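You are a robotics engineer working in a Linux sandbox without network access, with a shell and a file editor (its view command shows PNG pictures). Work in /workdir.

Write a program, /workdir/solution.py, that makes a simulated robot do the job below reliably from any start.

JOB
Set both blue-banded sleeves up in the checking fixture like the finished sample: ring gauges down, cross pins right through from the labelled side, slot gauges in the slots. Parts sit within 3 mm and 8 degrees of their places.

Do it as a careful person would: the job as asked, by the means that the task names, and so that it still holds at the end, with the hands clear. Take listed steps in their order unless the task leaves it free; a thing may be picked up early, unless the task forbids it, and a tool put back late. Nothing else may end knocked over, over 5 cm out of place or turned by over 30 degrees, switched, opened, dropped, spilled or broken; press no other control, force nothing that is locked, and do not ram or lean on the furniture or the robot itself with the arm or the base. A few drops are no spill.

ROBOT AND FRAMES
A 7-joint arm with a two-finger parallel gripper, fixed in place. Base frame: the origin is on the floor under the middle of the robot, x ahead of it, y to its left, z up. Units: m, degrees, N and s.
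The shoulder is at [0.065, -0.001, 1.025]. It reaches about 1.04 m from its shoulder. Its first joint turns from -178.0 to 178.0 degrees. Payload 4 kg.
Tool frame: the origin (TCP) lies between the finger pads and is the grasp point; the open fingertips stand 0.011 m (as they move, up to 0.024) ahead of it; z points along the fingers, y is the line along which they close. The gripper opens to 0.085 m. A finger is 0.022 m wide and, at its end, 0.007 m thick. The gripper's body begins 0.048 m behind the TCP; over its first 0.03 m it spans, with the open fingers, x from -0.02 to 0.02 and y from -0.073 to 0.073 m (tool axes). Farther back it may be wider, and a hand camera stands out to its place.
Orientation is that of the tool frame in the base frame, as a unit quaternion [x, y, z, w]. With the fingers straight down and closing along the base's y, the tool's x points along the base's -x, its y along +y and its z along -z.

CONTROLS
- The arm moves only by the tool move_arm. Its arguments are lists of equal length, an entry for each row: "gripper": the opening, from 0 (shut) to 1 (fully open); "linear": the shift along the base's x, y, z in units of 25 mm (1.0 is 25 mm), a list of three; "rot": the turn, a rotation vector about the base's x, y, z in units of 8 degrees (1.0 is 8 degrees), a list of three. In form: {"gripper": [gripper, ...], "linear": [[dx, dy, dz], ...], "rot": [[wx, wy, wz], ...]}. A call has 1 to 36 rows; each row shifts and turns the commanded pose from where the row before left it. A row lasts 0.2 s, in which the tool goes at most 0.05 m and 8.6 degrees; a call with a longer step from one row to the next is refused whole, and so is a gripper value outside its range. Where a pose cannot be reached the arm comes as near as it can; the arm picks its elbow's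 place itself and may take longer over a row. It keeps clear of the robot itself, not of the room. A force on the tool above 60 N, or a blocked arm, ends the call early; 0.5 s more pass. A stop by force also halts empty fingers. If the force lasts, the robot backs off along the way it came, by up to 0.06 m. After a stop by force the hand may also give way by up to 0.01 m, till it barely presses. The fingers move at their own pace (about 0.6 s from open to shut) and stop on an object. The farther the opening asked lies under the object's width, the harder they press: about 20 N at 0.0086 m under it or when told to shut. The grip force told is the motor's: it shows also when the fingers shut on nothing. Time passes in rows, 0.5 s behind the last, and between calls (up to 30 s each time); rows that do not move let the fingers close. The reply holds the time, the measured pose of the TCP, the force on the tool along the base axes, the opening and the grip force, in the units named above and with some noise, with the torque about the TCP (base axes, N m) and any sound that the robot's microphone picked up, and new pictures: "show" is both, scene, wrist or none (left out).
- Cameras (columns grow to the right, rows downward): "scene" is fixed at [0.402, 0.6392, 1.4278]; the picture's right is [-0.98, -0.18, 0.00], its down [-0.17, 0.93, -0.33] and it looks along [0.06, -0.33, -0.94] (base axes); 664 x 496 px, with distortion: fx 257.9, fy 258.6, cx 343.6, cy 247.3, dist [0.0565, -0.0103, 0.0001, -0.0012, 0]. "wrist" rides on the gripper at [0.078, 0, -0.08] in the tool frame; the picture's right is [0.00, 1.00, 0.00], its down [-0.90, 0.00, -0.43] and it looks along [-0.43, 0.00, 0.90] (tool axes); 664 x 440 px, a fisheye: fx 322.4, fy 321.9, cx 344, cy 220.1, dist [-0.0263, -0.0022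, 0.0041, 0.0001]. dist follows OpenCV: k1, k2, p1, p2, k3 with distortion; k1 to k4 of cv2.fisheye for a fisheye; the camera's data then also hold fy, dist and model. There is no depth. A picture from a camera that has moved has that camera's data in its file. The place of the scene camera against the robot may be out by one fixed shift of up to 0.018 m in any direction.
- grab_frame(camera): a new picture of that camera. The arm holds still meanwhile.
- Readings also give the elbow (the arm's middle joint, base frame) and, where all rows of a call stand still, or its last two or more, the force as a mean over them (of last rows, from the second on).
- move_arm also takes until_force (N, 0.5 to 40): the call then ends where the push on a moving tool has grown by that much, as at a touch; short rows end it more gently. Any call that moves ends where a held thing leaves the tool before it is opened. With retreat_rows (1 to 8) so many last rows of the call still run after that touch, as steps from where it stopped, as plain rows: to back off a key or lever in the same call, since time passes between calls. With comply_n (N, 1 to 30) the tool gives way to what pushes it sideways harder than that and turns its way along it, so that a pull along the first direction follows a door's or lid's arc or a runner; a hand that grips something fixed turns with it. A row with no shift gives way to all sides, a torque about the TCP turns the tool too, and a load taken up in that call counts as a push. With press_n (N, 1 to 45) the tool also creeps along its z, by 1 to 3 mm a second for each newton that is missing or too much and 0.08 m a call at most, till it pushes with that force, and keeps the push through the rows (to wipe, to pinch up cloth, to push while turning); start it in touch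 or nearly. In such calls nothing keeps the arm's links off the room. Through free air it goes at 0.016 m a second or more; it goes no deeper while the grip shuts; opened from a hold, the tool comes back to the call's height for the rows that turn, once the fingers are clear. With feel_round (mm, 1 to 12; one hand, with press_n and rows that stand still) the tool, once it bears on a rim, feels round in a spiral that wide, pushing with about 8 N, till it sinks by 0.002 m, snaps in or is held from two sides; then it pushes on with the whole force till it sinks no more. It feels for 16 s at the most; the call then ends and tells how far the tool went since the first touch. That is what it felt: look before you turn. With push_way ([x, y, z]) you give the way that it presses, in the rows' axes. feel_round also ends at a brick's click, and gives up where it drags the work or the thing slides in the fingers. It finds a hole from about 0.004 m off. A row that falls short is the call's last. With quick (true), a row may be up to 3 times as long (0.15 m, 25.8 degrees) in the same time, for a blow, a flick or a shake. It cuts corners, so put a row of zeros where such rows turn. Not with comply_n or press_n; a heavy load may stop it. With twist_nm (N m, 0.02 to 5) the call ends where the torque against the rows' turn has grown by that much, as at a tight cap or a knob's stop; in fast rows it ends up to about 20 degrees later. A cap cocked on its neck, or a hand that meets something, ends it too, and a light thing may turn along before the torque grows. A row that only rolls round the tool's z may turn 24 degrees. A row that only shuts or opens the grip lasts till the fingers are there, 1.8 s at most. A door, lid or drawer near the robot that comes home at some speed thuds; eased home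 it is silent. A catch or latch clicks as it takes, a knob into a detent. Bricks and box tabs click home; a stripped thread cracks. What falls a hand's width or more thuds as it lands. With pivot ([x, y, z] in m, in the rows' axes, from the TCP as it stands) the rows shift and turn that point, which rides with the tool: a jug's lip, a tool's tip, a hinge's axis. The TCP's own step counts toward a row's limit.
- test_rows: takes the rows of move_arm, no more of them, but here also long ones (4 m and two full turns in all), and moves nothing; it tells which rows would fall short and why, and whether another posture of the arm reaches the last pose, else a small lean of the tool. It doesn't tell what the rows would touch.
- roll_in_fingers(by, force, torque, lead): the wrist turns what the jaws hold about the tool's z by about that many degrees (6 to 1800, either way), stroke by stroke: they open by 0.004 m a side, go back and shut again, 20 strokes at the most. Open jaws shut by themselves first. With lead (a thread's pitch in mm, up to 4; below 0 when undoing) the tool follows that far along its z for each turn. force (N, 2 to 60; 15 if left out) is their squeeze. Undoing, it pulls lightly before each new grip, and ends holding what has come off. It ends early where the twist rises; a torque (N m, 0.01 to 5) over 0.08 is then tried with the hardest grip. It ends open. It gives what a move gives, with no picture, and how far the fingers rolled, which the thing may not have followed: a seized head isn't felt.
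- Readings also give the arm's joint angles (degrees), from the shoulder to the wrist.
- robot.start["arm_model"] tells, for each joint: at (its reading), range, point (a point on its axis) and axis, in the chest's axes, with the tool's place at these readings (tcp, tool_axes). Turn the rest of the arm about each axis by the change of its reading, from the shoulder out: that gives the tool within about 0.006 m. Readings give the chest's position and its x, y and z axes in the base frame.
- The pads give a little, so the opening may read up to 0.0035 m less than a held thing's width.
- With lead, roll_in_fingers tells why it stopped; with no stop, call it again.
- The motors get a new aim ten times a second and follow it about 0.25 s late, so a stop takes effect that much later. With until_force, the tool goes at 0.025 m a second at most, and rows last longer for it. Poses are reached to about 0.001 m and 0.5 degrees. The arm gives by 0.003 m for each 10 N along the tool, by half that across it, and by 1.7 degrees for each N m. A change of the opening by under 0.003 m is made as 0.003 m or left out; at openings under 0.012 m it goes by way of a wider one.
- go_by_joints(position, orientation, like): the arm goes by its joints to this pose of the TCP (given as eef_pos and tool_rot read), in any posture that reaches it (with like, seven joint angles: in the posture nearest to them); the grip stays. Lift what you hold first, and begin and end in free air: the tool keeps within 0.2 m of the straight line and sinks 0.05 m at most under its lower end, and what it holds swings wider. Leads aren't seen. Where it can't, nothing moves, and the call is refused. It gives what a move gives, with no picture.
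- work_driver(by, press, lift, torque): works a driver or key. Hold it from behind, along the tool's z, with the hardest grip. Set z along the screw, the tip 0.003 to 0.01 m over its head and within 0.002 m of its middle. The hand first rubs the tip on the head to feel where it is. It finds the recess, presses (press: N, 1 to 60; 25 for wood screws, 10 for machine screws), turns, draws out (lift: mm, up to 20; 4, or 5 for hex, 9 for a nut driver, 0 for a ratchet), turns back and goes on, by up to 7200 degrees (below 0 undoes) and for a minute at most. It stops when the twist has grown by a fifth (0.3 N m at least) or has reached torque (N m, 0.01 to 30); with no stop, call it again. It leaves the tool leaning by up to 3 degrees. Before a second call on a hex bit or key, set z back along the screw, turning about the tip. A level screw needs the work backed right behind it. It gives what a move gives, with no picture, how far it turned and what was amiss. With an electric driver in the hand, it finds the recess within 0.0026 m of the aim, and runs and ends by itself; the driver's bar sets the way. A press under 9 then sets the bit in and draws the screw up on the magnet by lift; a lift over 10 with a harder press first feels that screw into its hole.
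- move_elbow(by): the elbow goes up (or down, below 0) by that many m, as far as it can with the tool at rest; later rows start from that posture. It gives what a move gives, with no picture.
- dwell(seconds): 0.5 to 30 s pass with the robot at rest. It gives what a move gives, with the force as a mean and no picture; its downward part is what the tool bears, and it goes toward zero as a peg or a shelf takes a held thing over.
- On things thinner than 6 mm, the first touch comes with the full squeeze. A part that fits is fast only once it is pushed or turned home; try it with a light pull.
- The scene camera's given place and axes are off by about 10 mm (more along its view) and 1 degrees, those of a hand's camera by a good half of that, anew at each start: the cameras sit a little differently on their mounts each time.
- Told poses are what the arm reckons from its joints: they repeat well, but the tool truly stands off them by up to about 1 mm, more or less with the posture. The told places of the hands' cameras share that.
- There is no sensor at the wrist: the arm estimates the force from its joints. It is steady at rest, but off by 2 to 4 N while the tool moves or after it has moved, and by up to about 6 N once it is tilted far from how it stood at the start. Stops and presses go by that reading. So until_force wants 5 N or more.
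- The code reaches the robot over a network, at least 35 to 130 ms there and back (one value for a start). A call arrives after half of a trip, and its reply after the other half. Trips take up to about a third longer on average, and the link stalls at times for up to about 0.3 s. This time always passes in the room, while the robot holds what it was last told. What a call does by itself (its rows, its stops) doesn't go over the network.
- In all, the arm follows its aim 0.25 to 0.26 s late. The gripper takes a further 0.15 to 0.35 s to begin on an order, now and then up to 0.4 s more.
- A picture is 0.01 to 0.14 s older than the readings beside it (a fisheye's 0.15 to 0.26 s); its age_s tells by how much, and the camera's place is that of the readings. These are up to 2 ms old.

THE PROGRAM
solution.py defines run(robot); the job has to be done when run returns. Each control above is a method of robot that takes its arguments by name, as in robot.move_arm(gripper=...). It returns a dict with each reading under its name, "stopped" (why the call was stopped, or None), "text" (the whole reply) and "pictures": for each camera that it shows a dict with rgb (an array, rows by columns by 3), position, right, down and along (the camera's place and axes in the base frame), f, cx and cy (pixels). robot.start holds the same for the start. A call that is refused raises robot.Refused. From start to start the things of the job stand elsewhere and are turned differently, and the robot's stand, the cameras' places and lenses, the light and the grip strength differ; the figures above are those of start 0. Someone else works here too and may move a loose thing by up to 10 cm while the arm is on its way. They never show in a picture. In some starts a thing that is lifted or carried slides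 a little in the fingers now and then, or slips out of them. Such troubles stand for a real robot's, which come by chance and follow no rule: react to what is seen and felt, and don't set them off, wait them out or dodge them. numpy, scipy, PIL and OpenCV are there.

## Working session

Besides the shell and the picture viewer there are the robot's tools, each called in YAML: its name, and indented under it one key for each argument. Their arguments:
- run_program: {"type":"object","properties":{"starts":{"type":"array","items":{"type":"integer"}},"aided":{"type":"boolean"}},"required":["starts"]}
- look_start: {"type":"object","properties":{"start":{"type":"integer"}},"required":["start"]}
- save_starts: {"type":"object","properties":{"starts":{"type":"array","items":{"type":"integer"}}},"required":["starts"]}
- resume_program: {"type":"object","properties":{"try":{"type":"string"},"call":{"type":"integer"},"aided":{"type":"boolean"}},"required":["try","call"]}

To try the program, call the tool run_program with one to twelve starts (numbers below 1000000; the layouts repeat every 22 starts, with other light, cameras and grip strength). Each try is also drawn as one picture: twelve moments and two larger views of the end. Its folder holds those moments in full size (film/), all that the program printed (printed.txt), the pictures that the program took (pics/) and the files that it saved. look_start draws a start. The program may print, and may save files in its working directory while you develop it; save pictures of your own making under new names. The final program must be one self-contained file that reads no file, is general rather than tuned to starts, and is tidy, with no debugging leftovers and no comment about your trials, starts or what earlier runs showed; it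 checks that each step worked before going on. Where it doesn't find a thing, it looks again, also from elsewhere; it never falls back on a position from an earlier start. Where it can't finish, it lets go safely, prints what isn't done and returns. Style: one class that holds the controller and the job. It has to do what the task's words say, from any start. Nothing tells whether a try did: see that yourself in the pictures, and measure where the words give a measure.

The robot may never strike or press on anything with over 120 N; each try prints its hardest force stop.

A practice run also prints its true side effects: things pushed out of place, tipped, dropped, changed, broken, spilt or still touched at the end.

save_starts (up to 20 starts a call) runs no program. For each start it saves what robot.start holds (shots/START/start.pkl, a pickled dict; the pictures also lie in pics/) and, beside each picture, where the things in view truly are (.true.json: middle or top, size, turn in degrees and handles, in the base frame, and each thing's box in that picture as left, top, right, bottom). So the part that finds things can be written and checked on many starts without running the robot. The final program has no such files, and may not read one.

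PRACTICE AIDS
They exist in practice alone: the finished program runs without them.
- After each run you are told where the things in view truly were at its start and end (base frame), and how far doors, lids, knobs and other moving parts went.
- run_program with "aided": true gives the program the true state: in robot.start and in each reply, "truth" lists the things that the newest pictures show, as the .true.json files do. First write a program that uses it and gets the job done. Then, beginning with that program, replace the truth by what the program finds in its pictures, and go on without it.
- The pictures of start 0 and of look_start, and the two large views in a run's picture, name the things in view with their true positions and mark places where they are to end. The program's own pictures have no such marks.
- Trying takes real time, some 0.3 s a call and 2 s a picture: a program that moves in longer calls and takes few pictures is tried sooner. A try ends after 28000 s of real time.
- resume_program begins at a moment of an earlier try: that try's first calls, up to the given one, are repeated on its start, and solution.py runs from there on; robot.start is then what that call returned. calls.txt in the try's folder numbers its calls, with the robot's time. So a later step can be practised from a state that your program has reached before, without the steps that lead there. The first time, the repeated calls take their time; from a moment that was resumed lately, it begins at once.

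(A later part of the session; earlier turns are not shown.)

```bash
cd /workdir; cat src/a_geo.py src/b_models.py
```

```text
"""Sets two sleeves up in the checking fixture, each with its ring gauge, cross pin and slot gauge.

Everything is found with the wrist camera, by matching solid models of the parts to its pictures.
Poses are 4 x 4 matrices in the base frame. A part's z is its axis, toward its top or its tip.
"""
from itertools import combinations
from types import SimpleNamespace

import cv2
import numpy as np
from scipy.spatial.transform import Rotation

MM = 1e-3
DEG = np.pi / 180
UP = np.array([0.0, 0.0, 1.0])


# ---------------------------------------------------------------------------------------- geometry

def length(v):
    return np.linalg.norm(v, axis=-1)


def unit(v):
    return v / (length(v)[..., None] + 1e-12)


def wrap(angle, period=360):
    return (angle + period / 2) % period - period / 2


def bearing(v):
    return np.arctan2(v[..., 1], v[..., 0]) / DEG


def angle_between(a, b):
    return np.arccos(np.clip((unit(a) * unit(b)).sum(-1), -1, 1)) / DEG


def shift(vector):
    pose = np.eye(4)
    pose[:3, 3] = vector
    return pose


def turn(vector):
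    pose = np.eye(4)
    pose[:3, :3] = cv2.Rodrigues(np.asarray(vector, float))[0]
    return pose


def yaw(angle):
    return turn([0, 0, angle * DEG])


def pitch(angle):
    return turn([0, angle * DEG, 0])


def swing(a, b):
    """The shortest turn that takes direction a to direction b."""
    return turn(unit(np.cross(a, b) + [1e-9, 0, 0]) * angle_between(a, b) * DEG)


def about(point, rotation):
    return shift(point) @ rotation @ shift(-point)


def inverse(pose):
    return np.linalg.inv(pose)


def place(pose, points):
    return np.asarray(points) @ pose[:3, :3].T + pose[:3, 3]


def gap(a, b):
    """The shift and the rotation vector that lead from pose a to pose b."""
    return np.r_[b[:3, 3] - a[:3, 3], Rotation.from_matrix(b[:3, :3] @ a[:3, :3].T).as_rotvec()]


def nudged(pose, change):
    return shift(change[:3]) @ about(pose[:3, 3], turn(change[3:])) @ pose


def circle(count):
    angles = np.linspace(0, 2 * np.pi, count, endpoint=False)
    return np.c_[np.cos(angles), np.sin(angles)]


def grid(*axes):
    return np.stack(np.meshgrid(*axes, indexing="ij"), -1).reshape(-1, len(axes))


def crossing(eyes, ways, weights, damping=1e-9):
    """The point that lies nearest to all the lines."""
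    across = (np.eye(3) - ways[:, :, None] * ways[:, None]) * np.asarray(weights)[:, None, None]
    return np.linalg.solve(across.sum(0) + np.eye(3) * damping, np.einsum("nij,nj->i", across, eyes))


# ------------------------------------------------------------------------------------------ solids

NOTHING, BENCH, STEEL, DARK, ORANGE, GREEN, BLUE, HAND = range(8)


def drum(radii, low, high, paint, bore=0.0, x=0.0, trust=1.0):
    """A cylinder, tube or cone, measured in mm. Trust is the weight of its edges in a fit."""
    return SimpleNamespace(corners=None, radii=np.ones(2) * radii * MM, bore=bore * MM, at=np.array([x * MM, 0]),
                           z=np.array([low, high]) * MM, paint=paint, trust=trust)


def prism(corners, low, high, paint):
    corners = np.array(corners) * MM
    sides = np.roll(corners, -1, 0) - corners
    normals = unit(sides[:, ::-1] * [1, -1])
    return SimpleNamespace(corners=corners, normals=normals, offsets=(normals * corners).sum(1), bore=0.0,
                           z=np.array([low, high]) * MM, paint=paint, trust=1.0)


def box(x, y, low, high, paint):
    return prism([(-x, -y), (x, -y), (x, y), (-x, y)], low, high, paint)


def pierce(solid, eyes, ways):
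    """How far each ray runs to the solid, and the face it meets: 0 an end, -1 the bore, above 0 a side."""
    ends = (solid.z - eyes[..., 2:]) / (ways[:, 2:] + 1e-12)
    if solid.corners is None:
        aside, square = eyes[..., :2] - solid.at, (ways[:, :2] ** 2).sum(1) + 1e-12
        closest = -(ways[:, :2] * aside).sum(1) / square

        def through(radius):
            half = closest ** 2 - ((aside ** 2).sum(-1) - radius ** 2) / square
            half = np.where(half > 0, np.sqrt(np.abs(half)), np.nan)
            return closest - half, closest + half

        (near, far), side = through(np.interp(eyes[..., 2] + closest * ways[:, 2], solid.z, solid.radii)), 1
    else:
        slope = ways[:, :2] @ solid.normals.T + 1e-12
        hits = (solid.offsets - eyes[..., :2] @ solid.normals.T) / slope
        entries = np.where(slope < 0, hits, -np.inf)
        near, far, side = entries.max(1), np.where(slope > 0, hits, np.inf).min(1), 1 + entries.argmax(1)
    face = np.where(near > ends.min(1), side, 0)
    near, far = np.maximum(near, ends.min(1)), np.minimum(far, ends.max(1))
    if solid.bore:
        first, last = through(solid.bore)
        hollow = (first < near) & (near < last)
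        near, face = np.where(hollow, last, near), np.where(hollow, -1, face)
    return np.where((near < far) & (near > 0), near, np.inf), face


def cast(bodies, eyes, ways):
    """Depth, paint and face of the first of the (pose, solids) bodies that each ray meets."""
    depth, paint, face = np.full(len(ways), np.inf), np.zeros(len(ways), int), np.zeros(len(ways), int)
    for pose, solids in bodies:
        own_eyes, own_ways = (eyes - pose[:3, 3]) @ pose[:3, :3], ways @ pose[:3, :3]
        for solid in solids:
            reach, met = pierce(solid, own_eyes, own_ways)
            first = reach < depth - 1e-6
            depth[first], face[first] = reach[first], met[first]
            paint[first] = np.where((met[first] < 0) & (solid.paint == BLUE), STEEL, solid.paint)
    return depth, paint, face


def outlines(solids, eye, spacing):
    """Points, tangents and trust along every line of the solids that may show as an edge from the eye."""
    points, tangents, trust = [], [], []
    for solid in solids:
        if solid.corners is None:
            for radius, z in [*zip(solid.radii, solid.z)] + [(solid.bore, z) for z in solid.z if solid.bore]:
                ring = circle(int(2 * np.pi * radius / spacing) + 4)
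                points += list(np.c_[solid.at + radius * ring, np.full(len(ring), z)])
                tangents += list(np.c_[-ring[:, 1], ring[:, 0], np.zeros(len(ring))])
            out = eye[:2] - solid.at
            grazing = bearing(out) * DEG + np.arccos(min(1, solid.radii[0] / length(out))) * np.array([1, -1])
            lines = [np.c_[solid.at + np.outer(solid.radii, [np.cos(angle), np.sin(angle)]), solid.z] for angle in grazing]
        else:
            lines = [np.c_[[corner, corner], solid.z] for corner in solid.corners]
            lines += [np.c_[[a, b], [z, z]] for a, b in zip(solid.corners, np.roll(solid.corners, -1, 0)) for z in solid.z]
        for a, b in lines:
            count = int(length(b - a) / spacing) + 1
            points += list(a + np.outer((np.arange(count) + 0.5) / count, b - a))
            tangents += [unit(b - a)] * count
        trust += [solid.trust] * (len(points) - len(trust))
    return np.array(points), np.array(tangents), np.array(trust)

FIXTURE, SAMPLE, SLEEVE, RING, PIN, GAUGE = "fixture", "sample", "sleeve", "ring gauge", "cross pin", "slot gauge"
PLATE_TOP = 16 * MM
SHAPES = {
    FIXTURE: [box(94.6, 34.6, 0, 15.4, STEEL)]
    + [drum(*post, STEEL, x=x) for x in (-50, 50) for post in ((10.5, 15.4, 63.3), (8.3, 63.3, 65.8))],
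    SLEEVE: [drum(17, 0.5, 19.8, STEEL, 10.9), drum(17, 19.8, 29.6, BLUE, 10.9), drum(17, 29.6, 57, STEEL, 10.9)],
    RING: [drum(27.6, 0.5, 17.3, DARK, 17.6)],
    PIN: [prism(9.7 * circle(6), -17, 17, GREEN), drum(3, 17, 55, STEEL, trust=0.1),
          drum((3, 1.3), 55, 61, STEEL)],
    GAUGE: [drum(10, 0, 7, STEEL), drum(16.8, 7, 10.8, STEEL), drum(11.7, 10.8, 29.3, ORANGE),
            drum(10.8, 29.3, 30.7, ORANGE)],
    SAMPLE: [drum(36, 0, 16, STEEL), drum(28, 16, 34, DARK), drum(17, 34, 46, BLUE), drum(17, 46, 78, STEEL),
             drum(11.7, 78, 97.5, ORANGE)],
}
SKINS = {kind: outlines(solids, np.ones(3), 3 * MM)[0] for kind, solids in SHAPES.items()}
PIN_REST = 8.6 * MM
UPPER_ARM, FOREARM, WRIST_TO_TCP, FULL_OPENING = 0.4208, 0.3144, 0.3095, 0.085
CELL = 4 * MM
FEASIBLE = 40


def lying(heading):
    """The turn of a part that lies with its axis along a heading."""
    return yaw(heading) @ pitch(90) @ yaw(90)


def hold(height, width, bite, tilts, floor=-1000, final=True, penalty=0):
    """A place to grip a part, in mm: the fingertips reach the bite past its axis, but stay above the floor.

    Tilts are those of the hand against the axis. A hold that is not final only serves to turn the part over.
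    """
    return SimpleNamespace(height=height * MM, width=width * MM, bite=bite * MM, tilts=tilts, floor=floor * MM,
                           final=final, penalty=penalty)


FROM_ABOVE, FROM_BELOW, ACROSS = np.arange(-70, 71, 5), np.arange(120, 241, 10), np.arange(60, 121, 5)
# paint: what a part is known by; mark: where that lies along its axis; size: how far it spreads from there;
# seat: its pose at the foot of a post; turns: how many turns about its axis will do there;
# stroke: the way along its axis from the first touch to the seat; force: the push that ends that way.
PARTS = {
    SLEEVE: SimpleNamespace(paint=BLUE, mark=25 * MM, size=18 * MM, seat=np.eye(4), turns=4, stroke=-50 * MM, force=9,
                            holds=[hold(42, 34, 16, FROM_ABOVE), hold(14, 34, 14, FROM_BELOW, final=False)]),
    RING: SimpleNamespace(paint=DARK, mark=9 * MM, size=29 * MM, seat=np.eye(4), turns=24, stroke=-58 * MM, force=9,
                          holds=[hold(9, 56, 7, FROM_ABOVE, floor=2)]),
    PIN: SimpleNamespace(paint=GREEN, mark=0, size=20 * MM, seat=shift([0, -35.7 * MM, 37 * MM]) @ lying(90), turns=24,
                         stroke=43 * MM, force=6, holds=[hold(0, 20, 7, ACROSS), hold(-8, 20, 7, ACROSS, penalty=3)]),
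    GAUGE: SimpleNamespace(paint=ORANGE, mark=21 * MM, size=16 * MM, seat=shift(51 * MM * UP), turns=24, stroke=-7 * MM,
                           force=7, holds=[hold(21, 24, 8.5, FROM_ABOVE, floor=12.5), hold(9, 34, 8, FROM_BELOW, final=False)]),
    SAMPLE: SimpleNamespace(paint=ORANGE, mark=88 * MM, size=16 * MM),
}
ORDER, STATIONS = (SLEEVE, RING, PIN, GAUGE), {"left": -50 * MM, "right": 50 * MM}


def mark_of(thing):
    return place(thing.pose, PARTS[thing.kind].mark * UP)


def underside(thing):
    return place(thing.pose, SKINS[thing.kind])[:, 2].min()


def fingertip(width):
    """How far the fingertips stand ahead of the TCP at an opening."""
    return (24 - 13 * (width / 0.085) ** 2) * MM


def hand_body(tool, width):
    """The palm, links and fingers as the camera sees them, drawn in the plane in which they move."""
    half, tip = width / MM / 2, fingertip(width) / MM
    solids = [prism([(-40, -130), (40, -130), (40, -64), (-40, -64)], -32, 32, HAND)]
    for start, end, thickness, breadth in (
            ((half + 3.7, tip), (half + 3.7, tip - 38), 3.9, 11.3),
            ((half + 10, tip - 9), (half + 10, tip - 45), 6, 8),
            ((half + 1, tip - 45), (half + 30, tip - 52), 6.5, 13.5),
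            ((half + 7.5, tip - 44), (13, -78), 6.5, 20),
            ((half + 24, tip - 50), (56 + half / 5, -64 - half / 1.8), 7.5, 13),
            ((28, -76), (56 + half / 5, -62 - half / 1.8), 12, 10)):
        for side in (1, -1):
            a, b = np.multiply([start, end], (side, 1))
            aside = unit(b - a)[::-1] * [1, -1] * thickness
            solids.append(prism([a + aside, b + aside, b - aside, a - aside], -breadth, breadth, HAND))
    return tool @ pitch(90) @ yaw(90), solids


def hand_hull(width):
    """Points on the outside of the hand: fingers, knuckles, palm, camera, housing and wrist."""
    half, tip = width / MM / 2, fingertip(width) / MM
    both = (-1, 1)
    return MM * np.concatenate([
        grid((-11, 0, 11), np.outer(both, (half + 2, half + 8)).ravel(), [tip]),
        grid((-10, 10), np.multiply(both, half + 17), [tip - 14]),
        grid((-14, 14), np.multiply(both, half + 30), [tip - 42]),
        grid((-20, 0, 20), (-70, -35, 0, 35, 70), [-52]),
        grid((55, 85, 112), (-45, 0, 45), (-62, -110)),
        grid((-85, -60), (-38, 0, 38), (-105, -160)),
        *(np.c_[radius * circle(8), np.full(8, z)] for radius, z in ((40, -68), (48, -130), (48, -200)))])


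def grip_turn(heading, tilt=0):
    """Fingers down and the camera's side toward the heading; a tilt swings the fingers to that side."""
    return yaw(heading) @ turn([np.pi, 0, 0]) @ pitch(tilt)


# ---------------------------------------------------------------------------------------- pictures

def project(lens, points):
    """Pixels of points in the frame of a fisheye camera."""
    out = length(points[..., :2]) + 1e-12
    angle = np.arctan2(out, points[..., 2])
    return points[..., :2] * (angle * np.polyval(lens.bend, angle ** 2) / out)[..., None] * lens.focus + lens.centre


def unproject(lens, pixels):
    flat = (pixels - lens.centre) / lens.focus
    angle = length(flat)
    for _ in range(6):
        angle = length(flat) / np.polyval(lens.bend, angle ** 2)
    return np.concatenate([unit(flat) * np.sin(angle)[..., None], np.cos(angle)[..., None]], -1)


def within(view, pixels):
    size = np.array(view.paints.shape[::-1])
    return ((pixels > 4) & (pixels < size - 5)).all(-1) & (length(pixels - view.lens.centre) < 1.02 * view.lens.focus[0])


def pick(image, pixels, how=cv2.INTER_CUBIC):
    """The image's values at any array of pixels."""
    flat = pixels.reshape(-1, 2).astype(np.float32)
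    padded = np.pad(flat, ((0, 1024 - len(flat) % 1024), (0, 0))).reshape(-1, 1024, 2)
    values = cv2.remap(image, padded, None, how, borderMode=cv2.BORDER_REPLICATE)
    return values.reshape(-1, *image.shape[2:])[:len(flat)].reshape(*pixels.shape[:-1], *image.shape[2:])


def bench_colour(rgb):
    """The commonest of the bright, pale colours."""
    pixels = rgb[::4, ::4].reshape(-1, 3)
    pale = np.r_[pixels[pixels.min(1) > 0.7 * pixels.max(1) + 5], [[128] * 3]].astype(np.float32)
    return np.median(pale[pale.mean(1) >= 0.8 * np.percentile(pale.mean(1), 85)], 0)


def label_paints(balanced):
    hue, saturation, value = cv2.split(cv2.cvtColor(cv2.GaussianBlur(balanced, (0, 0), 0.7), cv2.COLOR_RGB2HSV))
    coloured = saturation * value > 0.09
    return np.select(
        [coloured & (saturation > 0.38) & (hue > 13) & (hue < 33),
         coloured & (saturation > 0.22) & (hue > 118) & (hue < 160),
         coloured & (saturation > 0.25) & (hue > 219) & (hue < 240),
         value < 0.58,
         (saturation > 0.04) & (saturation < 0.25) & (hue > 185) & (hue < 270),
         (saturation < 0.12) & (value < 1.25)],
        [ORANGE, GREEN, BLUE, DARK, STEEL, BENCH], NOTHING).astype(np.uint8)


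def blobs(view, paint):
    """The outlines of the patches of one paint, as arrays of pixels."""
    found, _ = cv2.findContours((view.paints == paint).astype(np.uint8), cv2.RETR_LIST, cv2.CHAIN_APPROX_NONE)
    return [outline[:, 0].astype(float) for outline in found if cv2.contourArea(outline, True) < -5]


def widen(heights, margin):
    size = 2 * round(margin / CELL) + 1
    return cv2.dilate(heights, cv2.getStructuringElement(cv2.MORPH_ELLIPSE, (size, size)))


def on_the_level(thing):
    """How far a thing that rests on the bench may be off: only along the bench and about the upright."""
    round_from_above = thing.kind != FIXTURE and abs(thing.pose[2, 2]) > 0.98
    return np.array([10 * MM, 10 * MM, 0, 0, 0, 0 if round_from_above else 10 * DEG])


def by(shifts, turns):
    """A spread for a fit, given in mm and degrees."""
    return lambda _: np.r_[np.ones(3) * shifts * MM, np.ones(3) * turns * DEG]
```

```bash
cd /workdir; cat src/c_see.py src/d_find.py
```

```text
# How the picture's colour changes on passing onto a paint.
CUES = np.zeros((8, 3))
CUES[[DARK, ORANGE, GREEN, BLUE]] = [(-0.33, -0.33, -0.33), (0.7, 0, -0.7), (-0.6, 1, -0.4), (-0.6, -0.3, 0.9)]


def visible_edges(pose, solids, others, eye, spacing):
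    """Points of a body that show as edges, with the direction across each edge, its colour step and trust."""
    points, tangents, trust = outlines(solids, place(inverse(pose), eye), spacing)
    sights = place(pose, points) - eye
    far = length(sights)
    across = np.cross(tangents @ pose[:3, :3].T, unit(sights))
    shows = length(across) > 0.15
    across = unit(across)
    either_side = [unit(sights + side * 0.12 * MM * across) for side in (-1, 1)]
    depth, paint, face = (x.reshape(2, -1) for x in cast([(pose, solids)], eye, np.concatenate(either_side)))
    depth = np.minimum(depth, 9)
    crease = (face[0] != face[1]) & (solids is SHAPES[FIXTURE])
    shows &= (depth.max(0) > far - MM) & ((paint[0] != paint[1]) | (abs(depth[0] - depth[1]) > 4 * MM) | crease)
    for side in (-1, 1):
        shows[shows] = cast(others, eye, unit(sights + side * 1.2 * MM * across)[shows])[0] > far[shows] - MM
    return points[shows], sights[shows], across[shows], (CUES[paint[1]] - CUES[paint[0]])[shows], trust[shows]


def find_edges(view, camera, pose, solids, others, reach):
    """Looks for a body's edges within some pixels of where they should be. Each find is a plane through the eye."""
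    spacing = 3 * length(pose[:3, 3] - camera[:3, 3]) / view.lens.focus[0]
    points, sights, across, cues, trust = visible_edges(pose, solids, others, camera[:3, 3], min(spacing, 2 * MM))
    pixels = project(view.lens, sights @ camera[:3, :3])
    normals = unit(project(view.lens, (sights + 1e-5 * across) @ camera[:3, :3]) - pixels)
    points, pixels, normals, cues, trust = (x[within(view, pixels)] for x in (points, pixels, normals, cues, trust))
    tangents, steps = normals[:, ::-1] * [-1, 1], np.arange(-reach - 1, reach + 1.1, 0.5)
    profiles = sum(pick(view.image, (pixels + k * tangents)[:, None] + steps[:, None] * normals[:, None])
                   for k in (-1, 0, 1)) / 3
    slopes = profiles[:, 2:] - profiles[:, :-2]
    cued = cues.any(1)
    strength = np.where(cued[:, None], np.einsum("nsc,nc->ns", slopes, cues), abs(slopes.mean(2)))
    before, here, after, steps = strength[:, :-2], strength[:, 1:-1], strength[:, 2:], steps[2:-2]
    peaks = np.where((here >= before) & (here > after), here, 0)
    best = np.arange(len(peaks)), (np.sqrt(np.maximum(peaks, 0)) * np.exp(-(steps / reach) ** 2)).argmax(1)
    offsets = steps[best[1]] + 0.25 * (before - after)[best] / np.minimum((before - 2 * here + after)[best], -1e-6)
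    offsets = np.clip(offsets, -reach, reach)
    found = pixels + offsets[:, None] * normals
    planes = unit(np.cross(unproject(view.lens, found + tangents / 2), unproject(view.lens, found - tangents / 2)))
    weights = np.clip(peaks[best] / 0.06, 0, 1) * (peaks[best] > 0.01)
    return SimpleNamespace(points=points, planes=planes * view.lens.focus[0], weights=weights * trust * np.where(cued, 1, 0.6),
                           support=weights * np.exp(-offsets ** 2 / 2), pixels=pixels, found=found)


class Mishap(Exception):
    """A step went wrong; the job goes on from whatever is then seen."""


class Hopeless(Mishap):
    """The job cannot go on."""


class Job:
    def __init__(self, robot):
        self.robot = robot
        self.read(robot.start)
        camera = robot.start["pictures"]["wrist"]
        axes = Rotation.from_matrix(np.array([camera["right"], camera["down"], camera["along"]]).T).as_matrix()
        self.mount = inverse(self.tool) @ np.block([[axes, np.c_[camera["position"]]], [0, 0, 0, 1]])
        self.shoulder = np.add(robot.start["chest position"], [robot.start["arm_model"]["point"][0][0], 0, 0])
        self.aim = self.tool
        self.opening = FULL_OPENING
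        self.held = None
        self.bench = None
        self.fixture = None
        self.ready = False
        self.area = None
        self.corner = np.zeros(2)
        self.clutter = None
        self.sightings = None
        self.last_seen = None
        self.things = []
        self.shunned = []

    def read(self, reply):
        self.reply = reply
        self.tool = shift(reply["eef_pos"]) @ turn(Rotation.from_quat(reply["tool_rot"]).as_rotvec())
        self.width = reply["gripper_width"]
        return reply

    def new_view(self):
        camera = self.reply["pictures"]["wrist"]
        lens = SimpleNamespace(focus=np.array([camera["f"], camera["fy"]]), centre=np.array([camera["cx"], camera["cy"]]),
                               bend=np.r_[camera["dist"][::-1], 1])
        rgb = camera["rgb"].astype(np.float32)
        image = rgb / bench_colour(rgb)
        return SimpleNamespace(lens=lens, image=image, paints=label_paints(image), tool=self.tool,
                               hand=hand_body(self.tool, self.width))

    def surroundings(self, thing, view):
        """The bodies that may hide a thing in a view."""
        return [view.hand] + [(other.pose, SHAPES[other.kind]) for other in self.things
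                              if other is not thing and length(other.pose[:3, 3] - thing.pose[:3, 3]) < 0.17]

    def fit(self, things, views, spread, reaches=(6, 4, 3, 2), axes=np.eye(3), calibrate=False):
        """Moves things till their edges lie on those in the views.

        spread(thing) tells how far each may be off along and about the axes. A calibration also
        adjusts the camera's mount and the bench's height.
        """
        frame = np.kron(np.eye(2), axes)
        spreads = np.concatenate([np.array([8 * MM] * 3 + [1.5 * DEG] * 3 + [10 * MM]) * calibrate]
                                 + [spread(thing) for thing in things])
        stiffness, moved = (spreads + 1e-8) ** -2, np.zeros(len(spreads))
        for reach in reaches:
            finds = [(7 + 6 * i, thing, view, find_edges(view, view.tool @ self.mount, thing.pose, SHAPES[thing.kind],
                                                         self.surroundings(thing, view), reach))
                     for i, thing in enumerate(things) for view in views
                     if length(thing.pose[:3, 3] - view.tool[:3, 3]) < 0.45]
            for _ in range(5):
                normal, pull = np.diag(stiffness), stiffness * moved
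                for first, thing, view, edges in finds:
                    camera, points = view.tool @ self.mount, place(thing.pose, edges.points)
                    sights = points - camera[:3, 3]
                    planes = edges.planes @ camera[:3, :3].T / length(sights)[:, None]
                    misses = (planes * sights).sum(1)
                    slopes = np.c_[-planes @ view.tool[:3, :3], np.cross(planes, sights) @ view.tool[:3, :3], planes[:, 2],
                                   np.c_[planes, np.cross(points - thing.pose[:3, 3], planes)] @ frame]
                    weights = 0.3 * edges.weights / (1 + (misses / (0.3 * reach)) ** 2)
                    unknowns = np.r_[:7, first:first + 6]
                    normal[np.ix_(unknowns, unknowns)] += slopes.T @ (slopes * weights[:, None])
                    pull[unknowns] += slopes.T @ (weights * misses)
                change = -np.linalg.solve(normal, pull)
                moved += change
                if calibrate:
                    self.mount, self.bench = nudged(self.mount, change[:6]), self.bench + change[6]
                for thing, own in zip(things, change[7:].reshape(-1, 6)):
                    thing.pose = shift(change[6] * UP) @ nudged(thing.pose, frame @ own)
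        for thing in things:
            support = np.concatenate([[]] + [edges.support for _, other, _, edges in finds if other is thing])
            thing.in_sight, thing.support = len(support), support.sum() / (len(support) + 10)

    def sightlines(self, thing, views):
        """Rays round a part's mark from every view: whether each shows the part's paint, and what else it meets."""
        part, centre = PARTS[thing.kind], mark_of(thing)
        disc = grid(*[np.linspace(-1, 1, 26)] * 2, [0])
        disc = 1.4 * part.size * disc[length(disc) < 1]
        rays = [np.zeros((0, 10))]
        for number, view in enumerate(views):
            camera = view.tool @ self.mount
            eye = camera[:3, 3]
            ways = unit(centre - eye + place(swing(UP, centre - eye), disc))
            pixels = project(view.lens, ways @ camera[:3, :3])
            if length(centre - eye) < 0.5 and within(view, pixels).mean() > 0.5:
                free, met, _ = cast(self.surroundings(thing, view), eye, ways)
                excused = met != NOTHING if part.paint == DARK else met == part.paint
                shown = pick(view.paints, pixels, cv2.INTER_NEAREST) == part.paint
                rays.append(np.c_[np.tile(np.r_[number, eye], (len(ways), 1)), ways, free, shown, excused][within(view, pixels)])
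        rays = np.concatenate(rays)
        return SimpleNamespace(view=rays[:, 0], eyes=rays[:, 1:4], ways=rays[:, 4:7], free=rays[:, 7],
                               shown=rays[:, 8] > 0, excused=rays[:, 9] > 0)

    def overlap(self, kind, pose, rays, presumed=0, level=False):
        """How well a part's paint covers what the rays show (0 to 1), and a shift that would centre it better.

        With little paint in sight the answer tends to the presumed one.
        """
        depth, paint, _ = cast([(pose, SHAPES[kind])], rays.eyes, rays.ways)
        due = (paint == PARTS[kind].paint) & (depth <= rays.free)
        shown = rays.shown & (due | ~rays.excused)
        offsets, ways, weights = [np.zeros(3)], [UP], [0]
        for number in np.unique(rays.view):
            a, b = due & (rays.view == number), shown & (rays.view == number)
            if a.any() and b.any():
                offsets.append((rays.ways[b].mean(0) - rays.ways[a].mean(0)) * depth[a].mean())
                ways.append(unit(rays.ways[a].mean(0)))
                weights.append(min(a.sum(), b.sum()))
        likeness = ((due & shown).sum() + 25 * presumed) / ((due | shown).sum() + 25)
        return likeness, crossing(np.array(offsets), np.array(ways), weights, (2, 2, 1e9 if level else 2))

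    def likeness(self, thing, views, presumed=0):
        return self.overlap(thing.kind, thing.pose, self.sightlines(thing, views), presumed)[0]

    def best_fit(self, part, poses, views, spread, reaches=(6, 4, 3, 2), axes=np.eye(3), presumed=0):
        """Fits a part from each of some poses, and keeps the result that explains the views best."""
        results = []
        for part.pose in poses:
            self.fit([part], views, spread, reaches, axes)
            results.append((part.pose, part.support, self.likeness(part, views, presumed)))
        part.pose, part.support, part.likeness = max(results, key=lambda result: result[1] + result[2])

    def spots(self, kind, views, any_way):
        """Points where a part's mark may be: patches of its paint and size, at its resting height or seen twice."""
        part, sights = PARTS[kind], []
        for view in views:
            camera = view.tool @ self.mount
            patches = [unproject(view.lens, outline) @ camera[:3, :3].T for outline in blobs(view, part.paint)]
            sights.append([(camera[:3, 3], unit(ways.mean(0)), length(ways - ways.mean(0)).max()) for ways in patches])
        if any_way:
            groups = [(a, b) for first, second in combinations(sights, 2) for a in first for b in second
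                      if a[1] @ b[1] < np.cos(10 * DEG)]
        else:
            groups = [(sight,) for of_view in sights for sight in of_view]
        points = []
        for group in groups:
            eyes, ways, spreads = map(np.array, zip(*group))
            rest = self.bench + (PIN_REST if kind == PIN else part.mark)
            point = crossing(eyes, ways, [1, 1]) if any_way else eyes[0] + ways[0] * (rest - eyes[0, 2]) / ways[0, 2]
            far = ((point - eyes) * ways).sum(1)
            sizes, miss = far * spreads / part.size, length(eyes + far[:, None] * ways - point).sum()
            if (-0.01 < point[2] - self.bench < 0.11 and miss < 0.7 * part.size and far.max() < 0.5
                    and 0.55 < sizes.min() and sizes.max() < 1.3):
                points.append((miss + 0.02 * far.mean(), point))
        distinct = []
        for _, point in sorted(points, key=lambda entry: entry[0]):
            if all(length(point - other) > 0.7 * part.size for other in distinct):
                distinct.append(point)
        return distinct

    def recognise(self, kind, point, views, any_way):
        """The part whose mark lies near a point, in the pose that explains the views best; None if none does."""
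        turns = [lying(heading) for heading in range(0, 180, 15)] if kind == PIN else [np.eye(4)]
        if any_way:
            turns += [lying(heading) @ turn([slope * DEG, 0, 0]) for slope in (0, 25, 55)
                      for heading in range(0, 360 if slope else 180, 20 if slope < 50 else 45)]
        to_foot = shift(-PARTS[kind].mark * UP)
        rays = self.sightlines(SimpleNamespace(kind=kind, pose=shift(point) @ to_foot), views)
        trials = []
        for rotation in turns:
            pose = shift(point) @ rotation @ to_foot
            for _ in range(3):
                likeness, better = self.overlap(kind, pose, rays, level=not any_way)
                pose = shift(better) @ pose
            trials.append((likeness, pose))
        trials.sort(key=lambda trial: -trial[0])
        poses = [pose for likeness, pose in trials[:4 if any_way else 1] if likeness > 0.18]
        if kind == PIN or (any_way and kind != RING):
            poses += [pose @ inverse(to_foot) @ pitch(180) @ to_foot for pose in poses]
        if not poses:
            return None
        part = SimpleNamespace(kind=kind, pose=None)
        self.best_fit(part, poses, views, by(5, 10) if any_way else on_the_level)
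        part.score = part.support + part.likeness - 0.1 * any_way
        return part

    def notches(self, sleeve, view):
        """How well a view shows the rims of a sleeve's four holes and slots, for each degree of a quarter turn."""
        hole, slot = circle(16), grid((-1, 1), (12.5, 13.5, 14.5, 15.5))
        sides = []
        for beside in (-0.4, 0.4):
            across, height = (3.7 + beside) * hole.T
            sides.append(MM * np.r_[np.c_[np.sqrt(17 ** 2 - across ** 2), across, 37 + height],
                                    np.c_[slot[:, 1], slot[:, 0] * (2.5 + beside), np.full(len(slot), 58)]])
        turns = np.array([(sleeve.pose @ yaw(angle))[:3, :3].T for angle in range(360)])
        camera = view.tool @ self.mount
        sights = np.array(sides)[:, None] @ turns + sleeve.pose[:3, 3] - camera[:3, 3]
        pixels = project(view.lens, sights @ camera[:3, :3])
        greys = np.log(np.maximum(pick(view.image, pixels).mean(-1), 0) + 0.1)
        ways, far = unit(sights[0]), length(sights[0])
        facing = -(np.repeat(np.eye(3)[[0, 2]], (len(hole), len(slot)), 0) @ turns * ways).sum(-1)
        free = cast(self.surroundings(sleeve, view), camera[:3, 3], ways.reshape(-1, 3))[0].reshape(far.shape)
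        weights = np.clip(2 * facing - 0.3, 0, 1) * within(view, pixels[0]) * (free > far + MM)
        edges = np.sqrt(abs(greys[0] - greys[1]))
        return ((edges - (edges * weights).sum() / (weights.sum() + 1)) * weights).reshape(4, 90, -1).sum((0, 2))
```

```bash
cd /workdir; cat src/e_move.py src/f_fixture.py
```

```text
    # -------------------------------------------------------------------------------------- moving

    def follow(self, poses, **options):
        """Runs the tool through poses, a row for each. Tells whether it got to the last."""
        for first in range(0, len(poses), 36):
            batch = poses[first:first + 36]
            rows = np.array([gap(a, b) for a, b in zip([self.aim] + batch, batch)])
            reply = self.read(self.robot.move_arm(
                gripper=[self.opening / FULL_OPENING] * len(rows), linear=(rows[:, :3] / 0.025).tolist(),
                rot=(rows[:, 3:] / (8 * DEG)).tolist(), **options))
            # Rows count from the commanded pose, which the arm follows with some play.
            lag = gap(batch[-1], self.tool)
            cut_short = bool(reply["stopped"]) or length(lag[:3]) > 10 * MM
            self.aim = self.tool if cut_short or length(lag[:3]) > 1.5 * MM else nudged(batch[-1], 0.6 * lag)
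            if self.held:
                self.held.pose = self.tool @ self.held.grip
                if self.width < self.held.width - 6 * MM:
                    part, self.held = self.held, None
                    raise self.lose(part, "slipped out of the fingers")
            if cut_short:
                dbg("stopped", reply["stopped"], lag[:3] / MM)
                return False
        return True

    def glide(self, goal, step=0.015, **options):
        """Moves the tool straight to a pose."""
        way = gap(self.aim, goal)
        count = int(max(length(way[:3]) / step, length(way[3:]) / (4 * DEG))) + 1
        return self.follow([nudged(self.aim, way * (row + 1) / count) for row in range(count)], **options)

    def settle(self, goal):
        for _ in range(3):
            if length(goal[:3, 3] - self.tool[:3, 3]) > 0.5 * MM:
                self.follow([goal] * 2)

    def set_fingers(self, width):
        self.opening = min(width, FULL_OPENING)
        self.follow([self.aim] * 3)

    def look(self):
        self.follow([self.aim] * 2, show="wrist")
        view = self.new_view()
        if self.clutter is not None and not self.held:
            self.carve(view)
        return view

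    def lean_and_heading(self, tool):
        lean = swing(-UP, tool[:3, 2])
        return gap(np.eye(4), lean)[3:], bearing(lean[:3, :3].T @ tool[:3, 0])

    def crossing_poses(self, goal):
        """Poses on a level way from the tool to over a goal, turning the way round that the wrist allows."""
        (lean, heading), (last_lean, last_heading) = self.lean_and_heading(self.aim), self.lean_and_heading(goal)
        outward, last_outward = bearing(self.aim[:3, 3] - self.shoulder), bearing(goal[:3, 3] - self.shoulder)
        wrist = self.reply["joint angles"][6]
        twist = wrist + wrap(heading - outward - wrist)
        last_twist = twist + wrap(last_heading - last_outward - twist)
        if abs(last_twist) > 185:
            last_twist = wrap(last_twist)
        swivel = wrap(last_outward - outward) + last_twist - twist
        across = (goal[:3, 3] - self.aim[:3, 3]) * [1, 1, 0]
        count = int(max(length(across) / (0.025 if self.held else 0.035), (abs(swivel) + length(last_lean - lean) / DEG) / 7)) + 1
        return np.array([shift(self.aim[:3, 3] + share * across) @ turn(lean + share * (last_lean - lean))
                         @ grip_turn(heading + share * swivel) for share in np.arange(count + 1) / count])

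    def travel(self, goal):
        """Goes up, across and down to a pose, high enough for the hand and its load to clear everything."""
        poses = self.crossing_poses(goal)
        level = max(self.aim[2, 3], goal[2, 3])
        if self.bench is not None:
            points = hand_hull(max(self.width, self.opening))
            if self.held:
                points = np.r_[points, place(self.held.grip, SKINS[self.held.kind])]
            depth = self.depths(poses, points, np.maximum(self.relief(self.held, 16 * MM), 0.05)).max()
            level = max(level, min(self.aim[2, 3] + depth + 0.02, self.bench + 0.24))
        poses[:, 2, 3] = level
        rise, sink = (int(np.ceil((level - end[2, 3]) / 0.02 - 0.05)) for end in (self.aim, goal))
        path = ([shift(UP * (level - self.aim[2, 3]) * (row + 1) / rise) @ self.aim for row in range(rise)] + list(poses[1:])
                + [shift(UP * (level - goal[2, 3]) * row / sink) @ goal for row in reversed(range(sink))])
        if not self.follow(path):
            self.shunned.append(goal)
            raise Mishap("the arm was stopped on its way")

    # ------------------------------------------------------------------------------------ planning

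    def strain(self, tools):
        """How awkward tool poses are for the arm; above 100 where it can't take them."""
        fingers = tools[..., :3, 2]
        wrist = tools[..., :3, 3] - WRIST_TO_TCP * fingers - self.shoulder
        span, ahead = length(wrist), unit(wrist)
        opening = np.arccos(np.clip((FOREARM ** 2 + span ** 2 - UPPER_ARM ** 2) / (2 * FOREARM * span), -1, 1))
        forearm = ahead * np.cos(opening)[..., None] - unit(UP - ahead * ahead[..., 2:]) * np.sin(opening)[..., None]
        bend, lean = angle_between(forearm, fingers), angle_between(fingers, -UP)
        twist = abs(wrap(bearing(tools[..., :3, 1]) + 90 - bearing(wrist)))
        return (np.interp(span, (0.27, 0.33, 0.69, 0.72, 0.725), (200, 0, 0, 6, 200))
                + np.interp(bend, (0, 22, 98, 110, 114), (8, 0, 0, 6, 200))
                + np.interp(twist, (0, 130, 180), (0, 1, 4)) + np.interp(lean, (0, 30, 60, 65), (0, 2, 8, 200)))

    def carve(self, view):
        """Lowers the map of unknown clutter wherever a view looks through to the bare bench."""
        pale = cv2.erode(np.isin(view.paints, (BENCH, STEEL)).astype(np.uint8), np.ones((5, 5)))
        _, patches, stats, _ = cv2.connectedComponentsWithStats(pale)
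        bare = (stats[patches, cv2.CC_STAT_AREA] > 0.06 * pale.size) * pale
        camera = view.tool @ self.mount
        cells = self.corner + grid(*map(np.arange, self.clutter.shape)) * CELL
        near = np.flatnonzero(length(cells - camera[:2, 3]) < 1.7 * (camera[2, 3] - self.bench))

        def seen_bare(which, height):
            pixels = project(view.lens, place(inverse(camera), np.c_[cells[which], np.full(len(which), self.bench + height)]))
            return within(view, pixels) & (pick(bare, pixels, cv2.INTER_NEAREST) > 0)

        self.sightings.flat[near] += seen_bare(near, 0)
        for height in (0, 0.01, 0.02, 0.035, 0.05, 0.07, 0.09, 0.12):
            near = near[self.clutter.flat[near] > height]
            self.clutter.flat[near[seen_bare(near, height)]] = height

    def relief(self, without, margin):
        """Heights over the bench of all but one thing, widened by a margin."""
        if self.clutter is None:
            return np.full((1, 1), 0.1)
        known, explained = np.zeros_like(self.clutter), np.zeros_like(self.clutter)
        for thing in self.things:
            half = 26 if thing is self.fixture else 17
            cells = grid(*[np.arange(-half, half + 1)] * 2) + ((thing.pose[:2, 3] - self.corner) / CELL).astype(int)
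            cells = np.clip(cells, 0, len(known) - 1)
            above = np.c_[self.corner + cells * CELL, np.full(len(cells), self.bench + 1)]
            heights = np.maximum(1 - cast([(thing.pose, SHAPES[thing.kind])], above, np.tile(-UP, (len(cells), 1)))[0], 0)
            for layer in [explained] * (thing is not self.held) + [known] * (thing is not without):
                np.maximum.at(layer, tuple(cells.T), heights)
        # Clutter can only stand behind the bench's front edge.
        bare = cv2.findNonZero(cv2.erode(np.uint8(self.sightings >= 3), np.ones((15, 15))))
        bench = cv2.convexHull(np.r_[bare, bare + (300 * self.area[1::-1, 1]).astype(np.int32)])
        unknown = self.clutter * cv2.fillConvexPoly(np.zeros_like(known), bench, 1)
        unknown *= self.clutter > widen(explained + 0.02 * (explained > 0), 20 * MM)
        return widen(np.maximum(known, unknown), margin)

    def heights(self, relief, points):
        cells = np.clip(np.rint((points[..., :2] - self.corner) / CELL).astype(int), 0, len(relief) - 1)
        return relief[cells[..., 0], cells[..., 1]]

    def depths(self, tools, points, relief):
        """How deep points of the hand lie in the relief at each tool pose; below 0 where they are clear."""
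        where = points @ np.swapaxes(tools[..., :3, :3], -1, -2) + tools[..., None, :3, 3]
        return self.bench + self.heights(relief, where) - where[..., 2]

    def cost(self, tools, width, without=None):
        """How poor tool poses are, for the arm's reach and for the room round the hand."""
        points, total = hand_hull(width), self.strain(tools)
        for margin, weight in ((0, 0.8), (4 * MM, 0.3), (12 * MM, 0.06)):
            depth = self.depths(tools, points, self.relief(without, margin)) / MM
            total += weight * np.minimum(depth, 40).max(-1, initial=0)
        for failed in self.shunned:
            total += 10 * np.exp(-(abs(tools - failed) @ [1, 1, 1, 5]).sum(-1))
        lowest = (points @ tools[..., 2, :3, None])[..., 0].min(-1) + tools[..., 2, 3]
        return total + 200 * (lowest < self.bench + MM)

    def look_at(self, target, heading, tilt, distance):
        """Takes a picture of a point, from as near to the given side as the arm and the room allow."""
        changes = grid(np.arange(-60, 61, 15), np.arange(-10, 41, 10), (0, 0.03, 0.06, 0.1))
        tools = np.array([shift(target) @ grip_turn(heading + more_heading, tilt + more_tilt)
                          @ shift(-place(self.mount, (distance + farther) * UP))
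                          for more_heading, more_tilt, farther in changes])
        costs = self.cost(shift(-0.03 * UP) @ tools, FULL_OPENING) + abs(changes) @ (0.1, 0.3, 100)
        self.opening = 0 if self.held else FULL_OPENING
        self.travel(tools[costs.argmin()])
        return self.look()

    # --------------------------------------------------------------------------------- the fixture

    def spot_plate(self, view, benches):
        """The fixture, where a steel rectangle of its size with bare bench round it shows in a view; else None."""
        camera, best, step = view.tool @ self.mount, (1.2, None), 0.01
        for heading in range(0, 180, 4):
            ways = place(yaw(heading), grid(*[np.arange(-130, 130) * step] * 2, [-1]))
            pixels = project(view.lens, ways @ camera[:3, :3])
            paints = (pick(view.paints, pixels, cv2.INTER_NEAREST) * within(view, pixels)).reshape(260, 260)
            steel, bare = np.float32(paints == STEEL) + 0.5 * np.float32(paints > STEEL), np.float32(paints == BENCH)
            for bench in benches:
                depth = camera[2, 3] - bench - PLATE_TOP
                inner, outer = (np.rint(np.array(size) / depth / step).astype(int) for size in ((0.07, 0.19), (0.1, 0.22)))
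                rim = cv2.blur(bare, outer) * outer.prod() - cv2.blur(bare, inner) * inner.prod()
                scores = cv2.blur(steel, inner) + rim / (outer.prod() - inner.prod())
                if scores.max() > best[0]:
                    best = scores.max(), shift(camera[:3, 3] + depth * ways[scores.argmax()] - PLATE_TOP * UP) @ yaw(heading)
        dbg("plate", best[0])
        if best[1] is None:
            return None
        plate = SimpleNamespace(kind=FIXTURE, pose=best[1])
        self.fit([plate], [view], by((20, 20, 20 * (len(benches) > 1)), (0, 0, 12)), (8, 6, 4, 3, 2))
        dbg("fixture", plate.support, plate.pose[:3, 3] / MM)
        return plate if plate.support > 0.5 else None

    def find_fixture(self):
        """Looks along the bench, to both sides of where the arm starts, till the fixture shows."""
        ahead = bearing(self.tool[:3, 3] - self.shoulder)
        for radius in (0.55, 0.42, 0.68):
            for heading in sorted(range(-60, 121, 30), key=lambda heading: abs(heading - (ahead + 30) / 2)):
                self.travel(shift(self.shoulder) @ yaw(heading) @ shift([radius, 0, 0]) @ grip_turn(0, 22))
                view = self.look()
                plate = self.spot_plate(view, self.shoulder[2] - np.arange(0.16, 0.42, 0.015))
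                if plate:
                    return plate, view
        raise Mishap("the fixture was not found")

    def lettering(self, side, views):
        """How strongly print shows on one long side of the plate."""
        strip = grid(np.arange(-44, 44, 0.5), [35 * side], np.arange(5, 11.1, 1.5)) * MM
        contrasts = [0]
        for view in views:
            camera = view.tool @ self.mount
            sights = place(self.fixture.pose, strip) - camera[:3, 3]
            pixels = project(view.lens, sights @ camera[:3, :3])
            facing = -side * unit(sights.mean(0)) @ self.fixture.pose[:3, 1]
            hidden = cast([view.hand], camera[:3, 3], unit(sights))[0] < length(sights)
            if facing > 0.25 and within(view, pixels).all() and not hidden.any():
                grey = pick(view.image, pixels).mean(1).reshape(-1, 5)
                contrasts.append((grey - cv2.blur(grey, (1, 21))).std() / grey.mean())
        return max(contrasts)

    def get_bearings(self):
        """Finds the fixture, its labelled side and the parts, and calibrates the camera on them."""
        self.things, self.bench, self.clutter = [], None, None
        fixture, view = self.find_fixture()
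        if fixture.pose[:3, 1] @ (fixture.pose[:3, 3] - self.shoulder) < 0:
            fixture.pose = fixture.pose @ yaw(180)
        self.fixture, self.things, self.bench, views = fixture, [fixture], fixture.pose[2, 3], [view]
        for y, heading, tilt in ((-0.07, 0, 45), (0, 80, 10), (0.04, 0, -10), (0, -80, 10), (0, -40, 45)):
            views.append(self.look_at(place(fixture.pose, [0, y, 0.03]), bearing(fixture.pose[:3, 1]) + heading, tilt, 0.22))
            self.fit([fixture], views, on_the_level, (14, 10, 7, 5, 3), calibrate=True)
            dbg("cal", self.mount[:3, 3] / MM, self.bench / MM, fixture.support)
        self.area = fixture.pose
        front, back = (self.lettering(side, views) for side in (-1, 1))
        dbg("label", front, back)
        if back > max(2 * front, 0.035):
            fixture.pose = fixture.pose @ yaw(180)
        self.corner = self.area[:2, 3] - 0.7
        self.clutter, self.sightings = np.full((350, 350), 0.16, np.float32), np.zeros((350, 350), int)
        for view in views:
            self.carve(view)
        views += self.sweep(self.area, np.linspace(-0.3, 0.3, 5))
        for kind in (SAMPLE, *ORDER):
            self.search(kind, views[-5:], [False])
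        self.fit([thing for thing in self.things if thing.kind != SAMPLE], views, on_the_level, (4, 3, 2), calibrate=True)
        dbg("cal", self.mount[:3, 3] / MM, self.bench / MM, fixture.support)
        self.ready = True

    def track_fixture(self, views):
        """Measures where the fixture, which stands loose, is now; what is on it goes along."""
        fixture, before = self.fixture, self.fixture.pose
        riders = [part for part in self.things if part is not fixture and part is not self.held and self.on_fixture(part)]
        self.fit([fixture], views, by((2, 2, 0), (0, 0, 2)), (10, 6, 4, 3, 2))
        dbg("track", fixture.in_sight, fixture.support, gap(before, fixture.pose)[[0, 1, 5]] / [MM, MM, DEG])
        moved = fixture.in_sight > 40 and fixture.support < 0.4
        if moved or fixture.in_sight <= 40:
            fixture.pose = before
        if moved:
            fixture.pose = self.find_fixture_again(riders)
        for part in riders:
            part.pose = fixture.pose @ inverse(before) @ part.pose
        return not moved

    def find_fixture_again(self, riders):
        before, things = self.fixture.pose, self.things
        for x, y in ((0, -0.03), (0.08, 0.04), (-0.08, 0.04), (0, -0.1)):
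            view = self.look_at(place(before, [x, y, 0]), bearing(before[:3, 3] - self.shoulder), 25, 0.36)
            self.things = []
            plate = self.spot_plate(view, [self.bench])
            self.things = things
            if plate:
                return plate.pose @ yaw(0 if plate.pose[:3, 1] @ before[:3, 1] > 0 else 180)
        raise Mishap("the fixture is no longer in sight")
```

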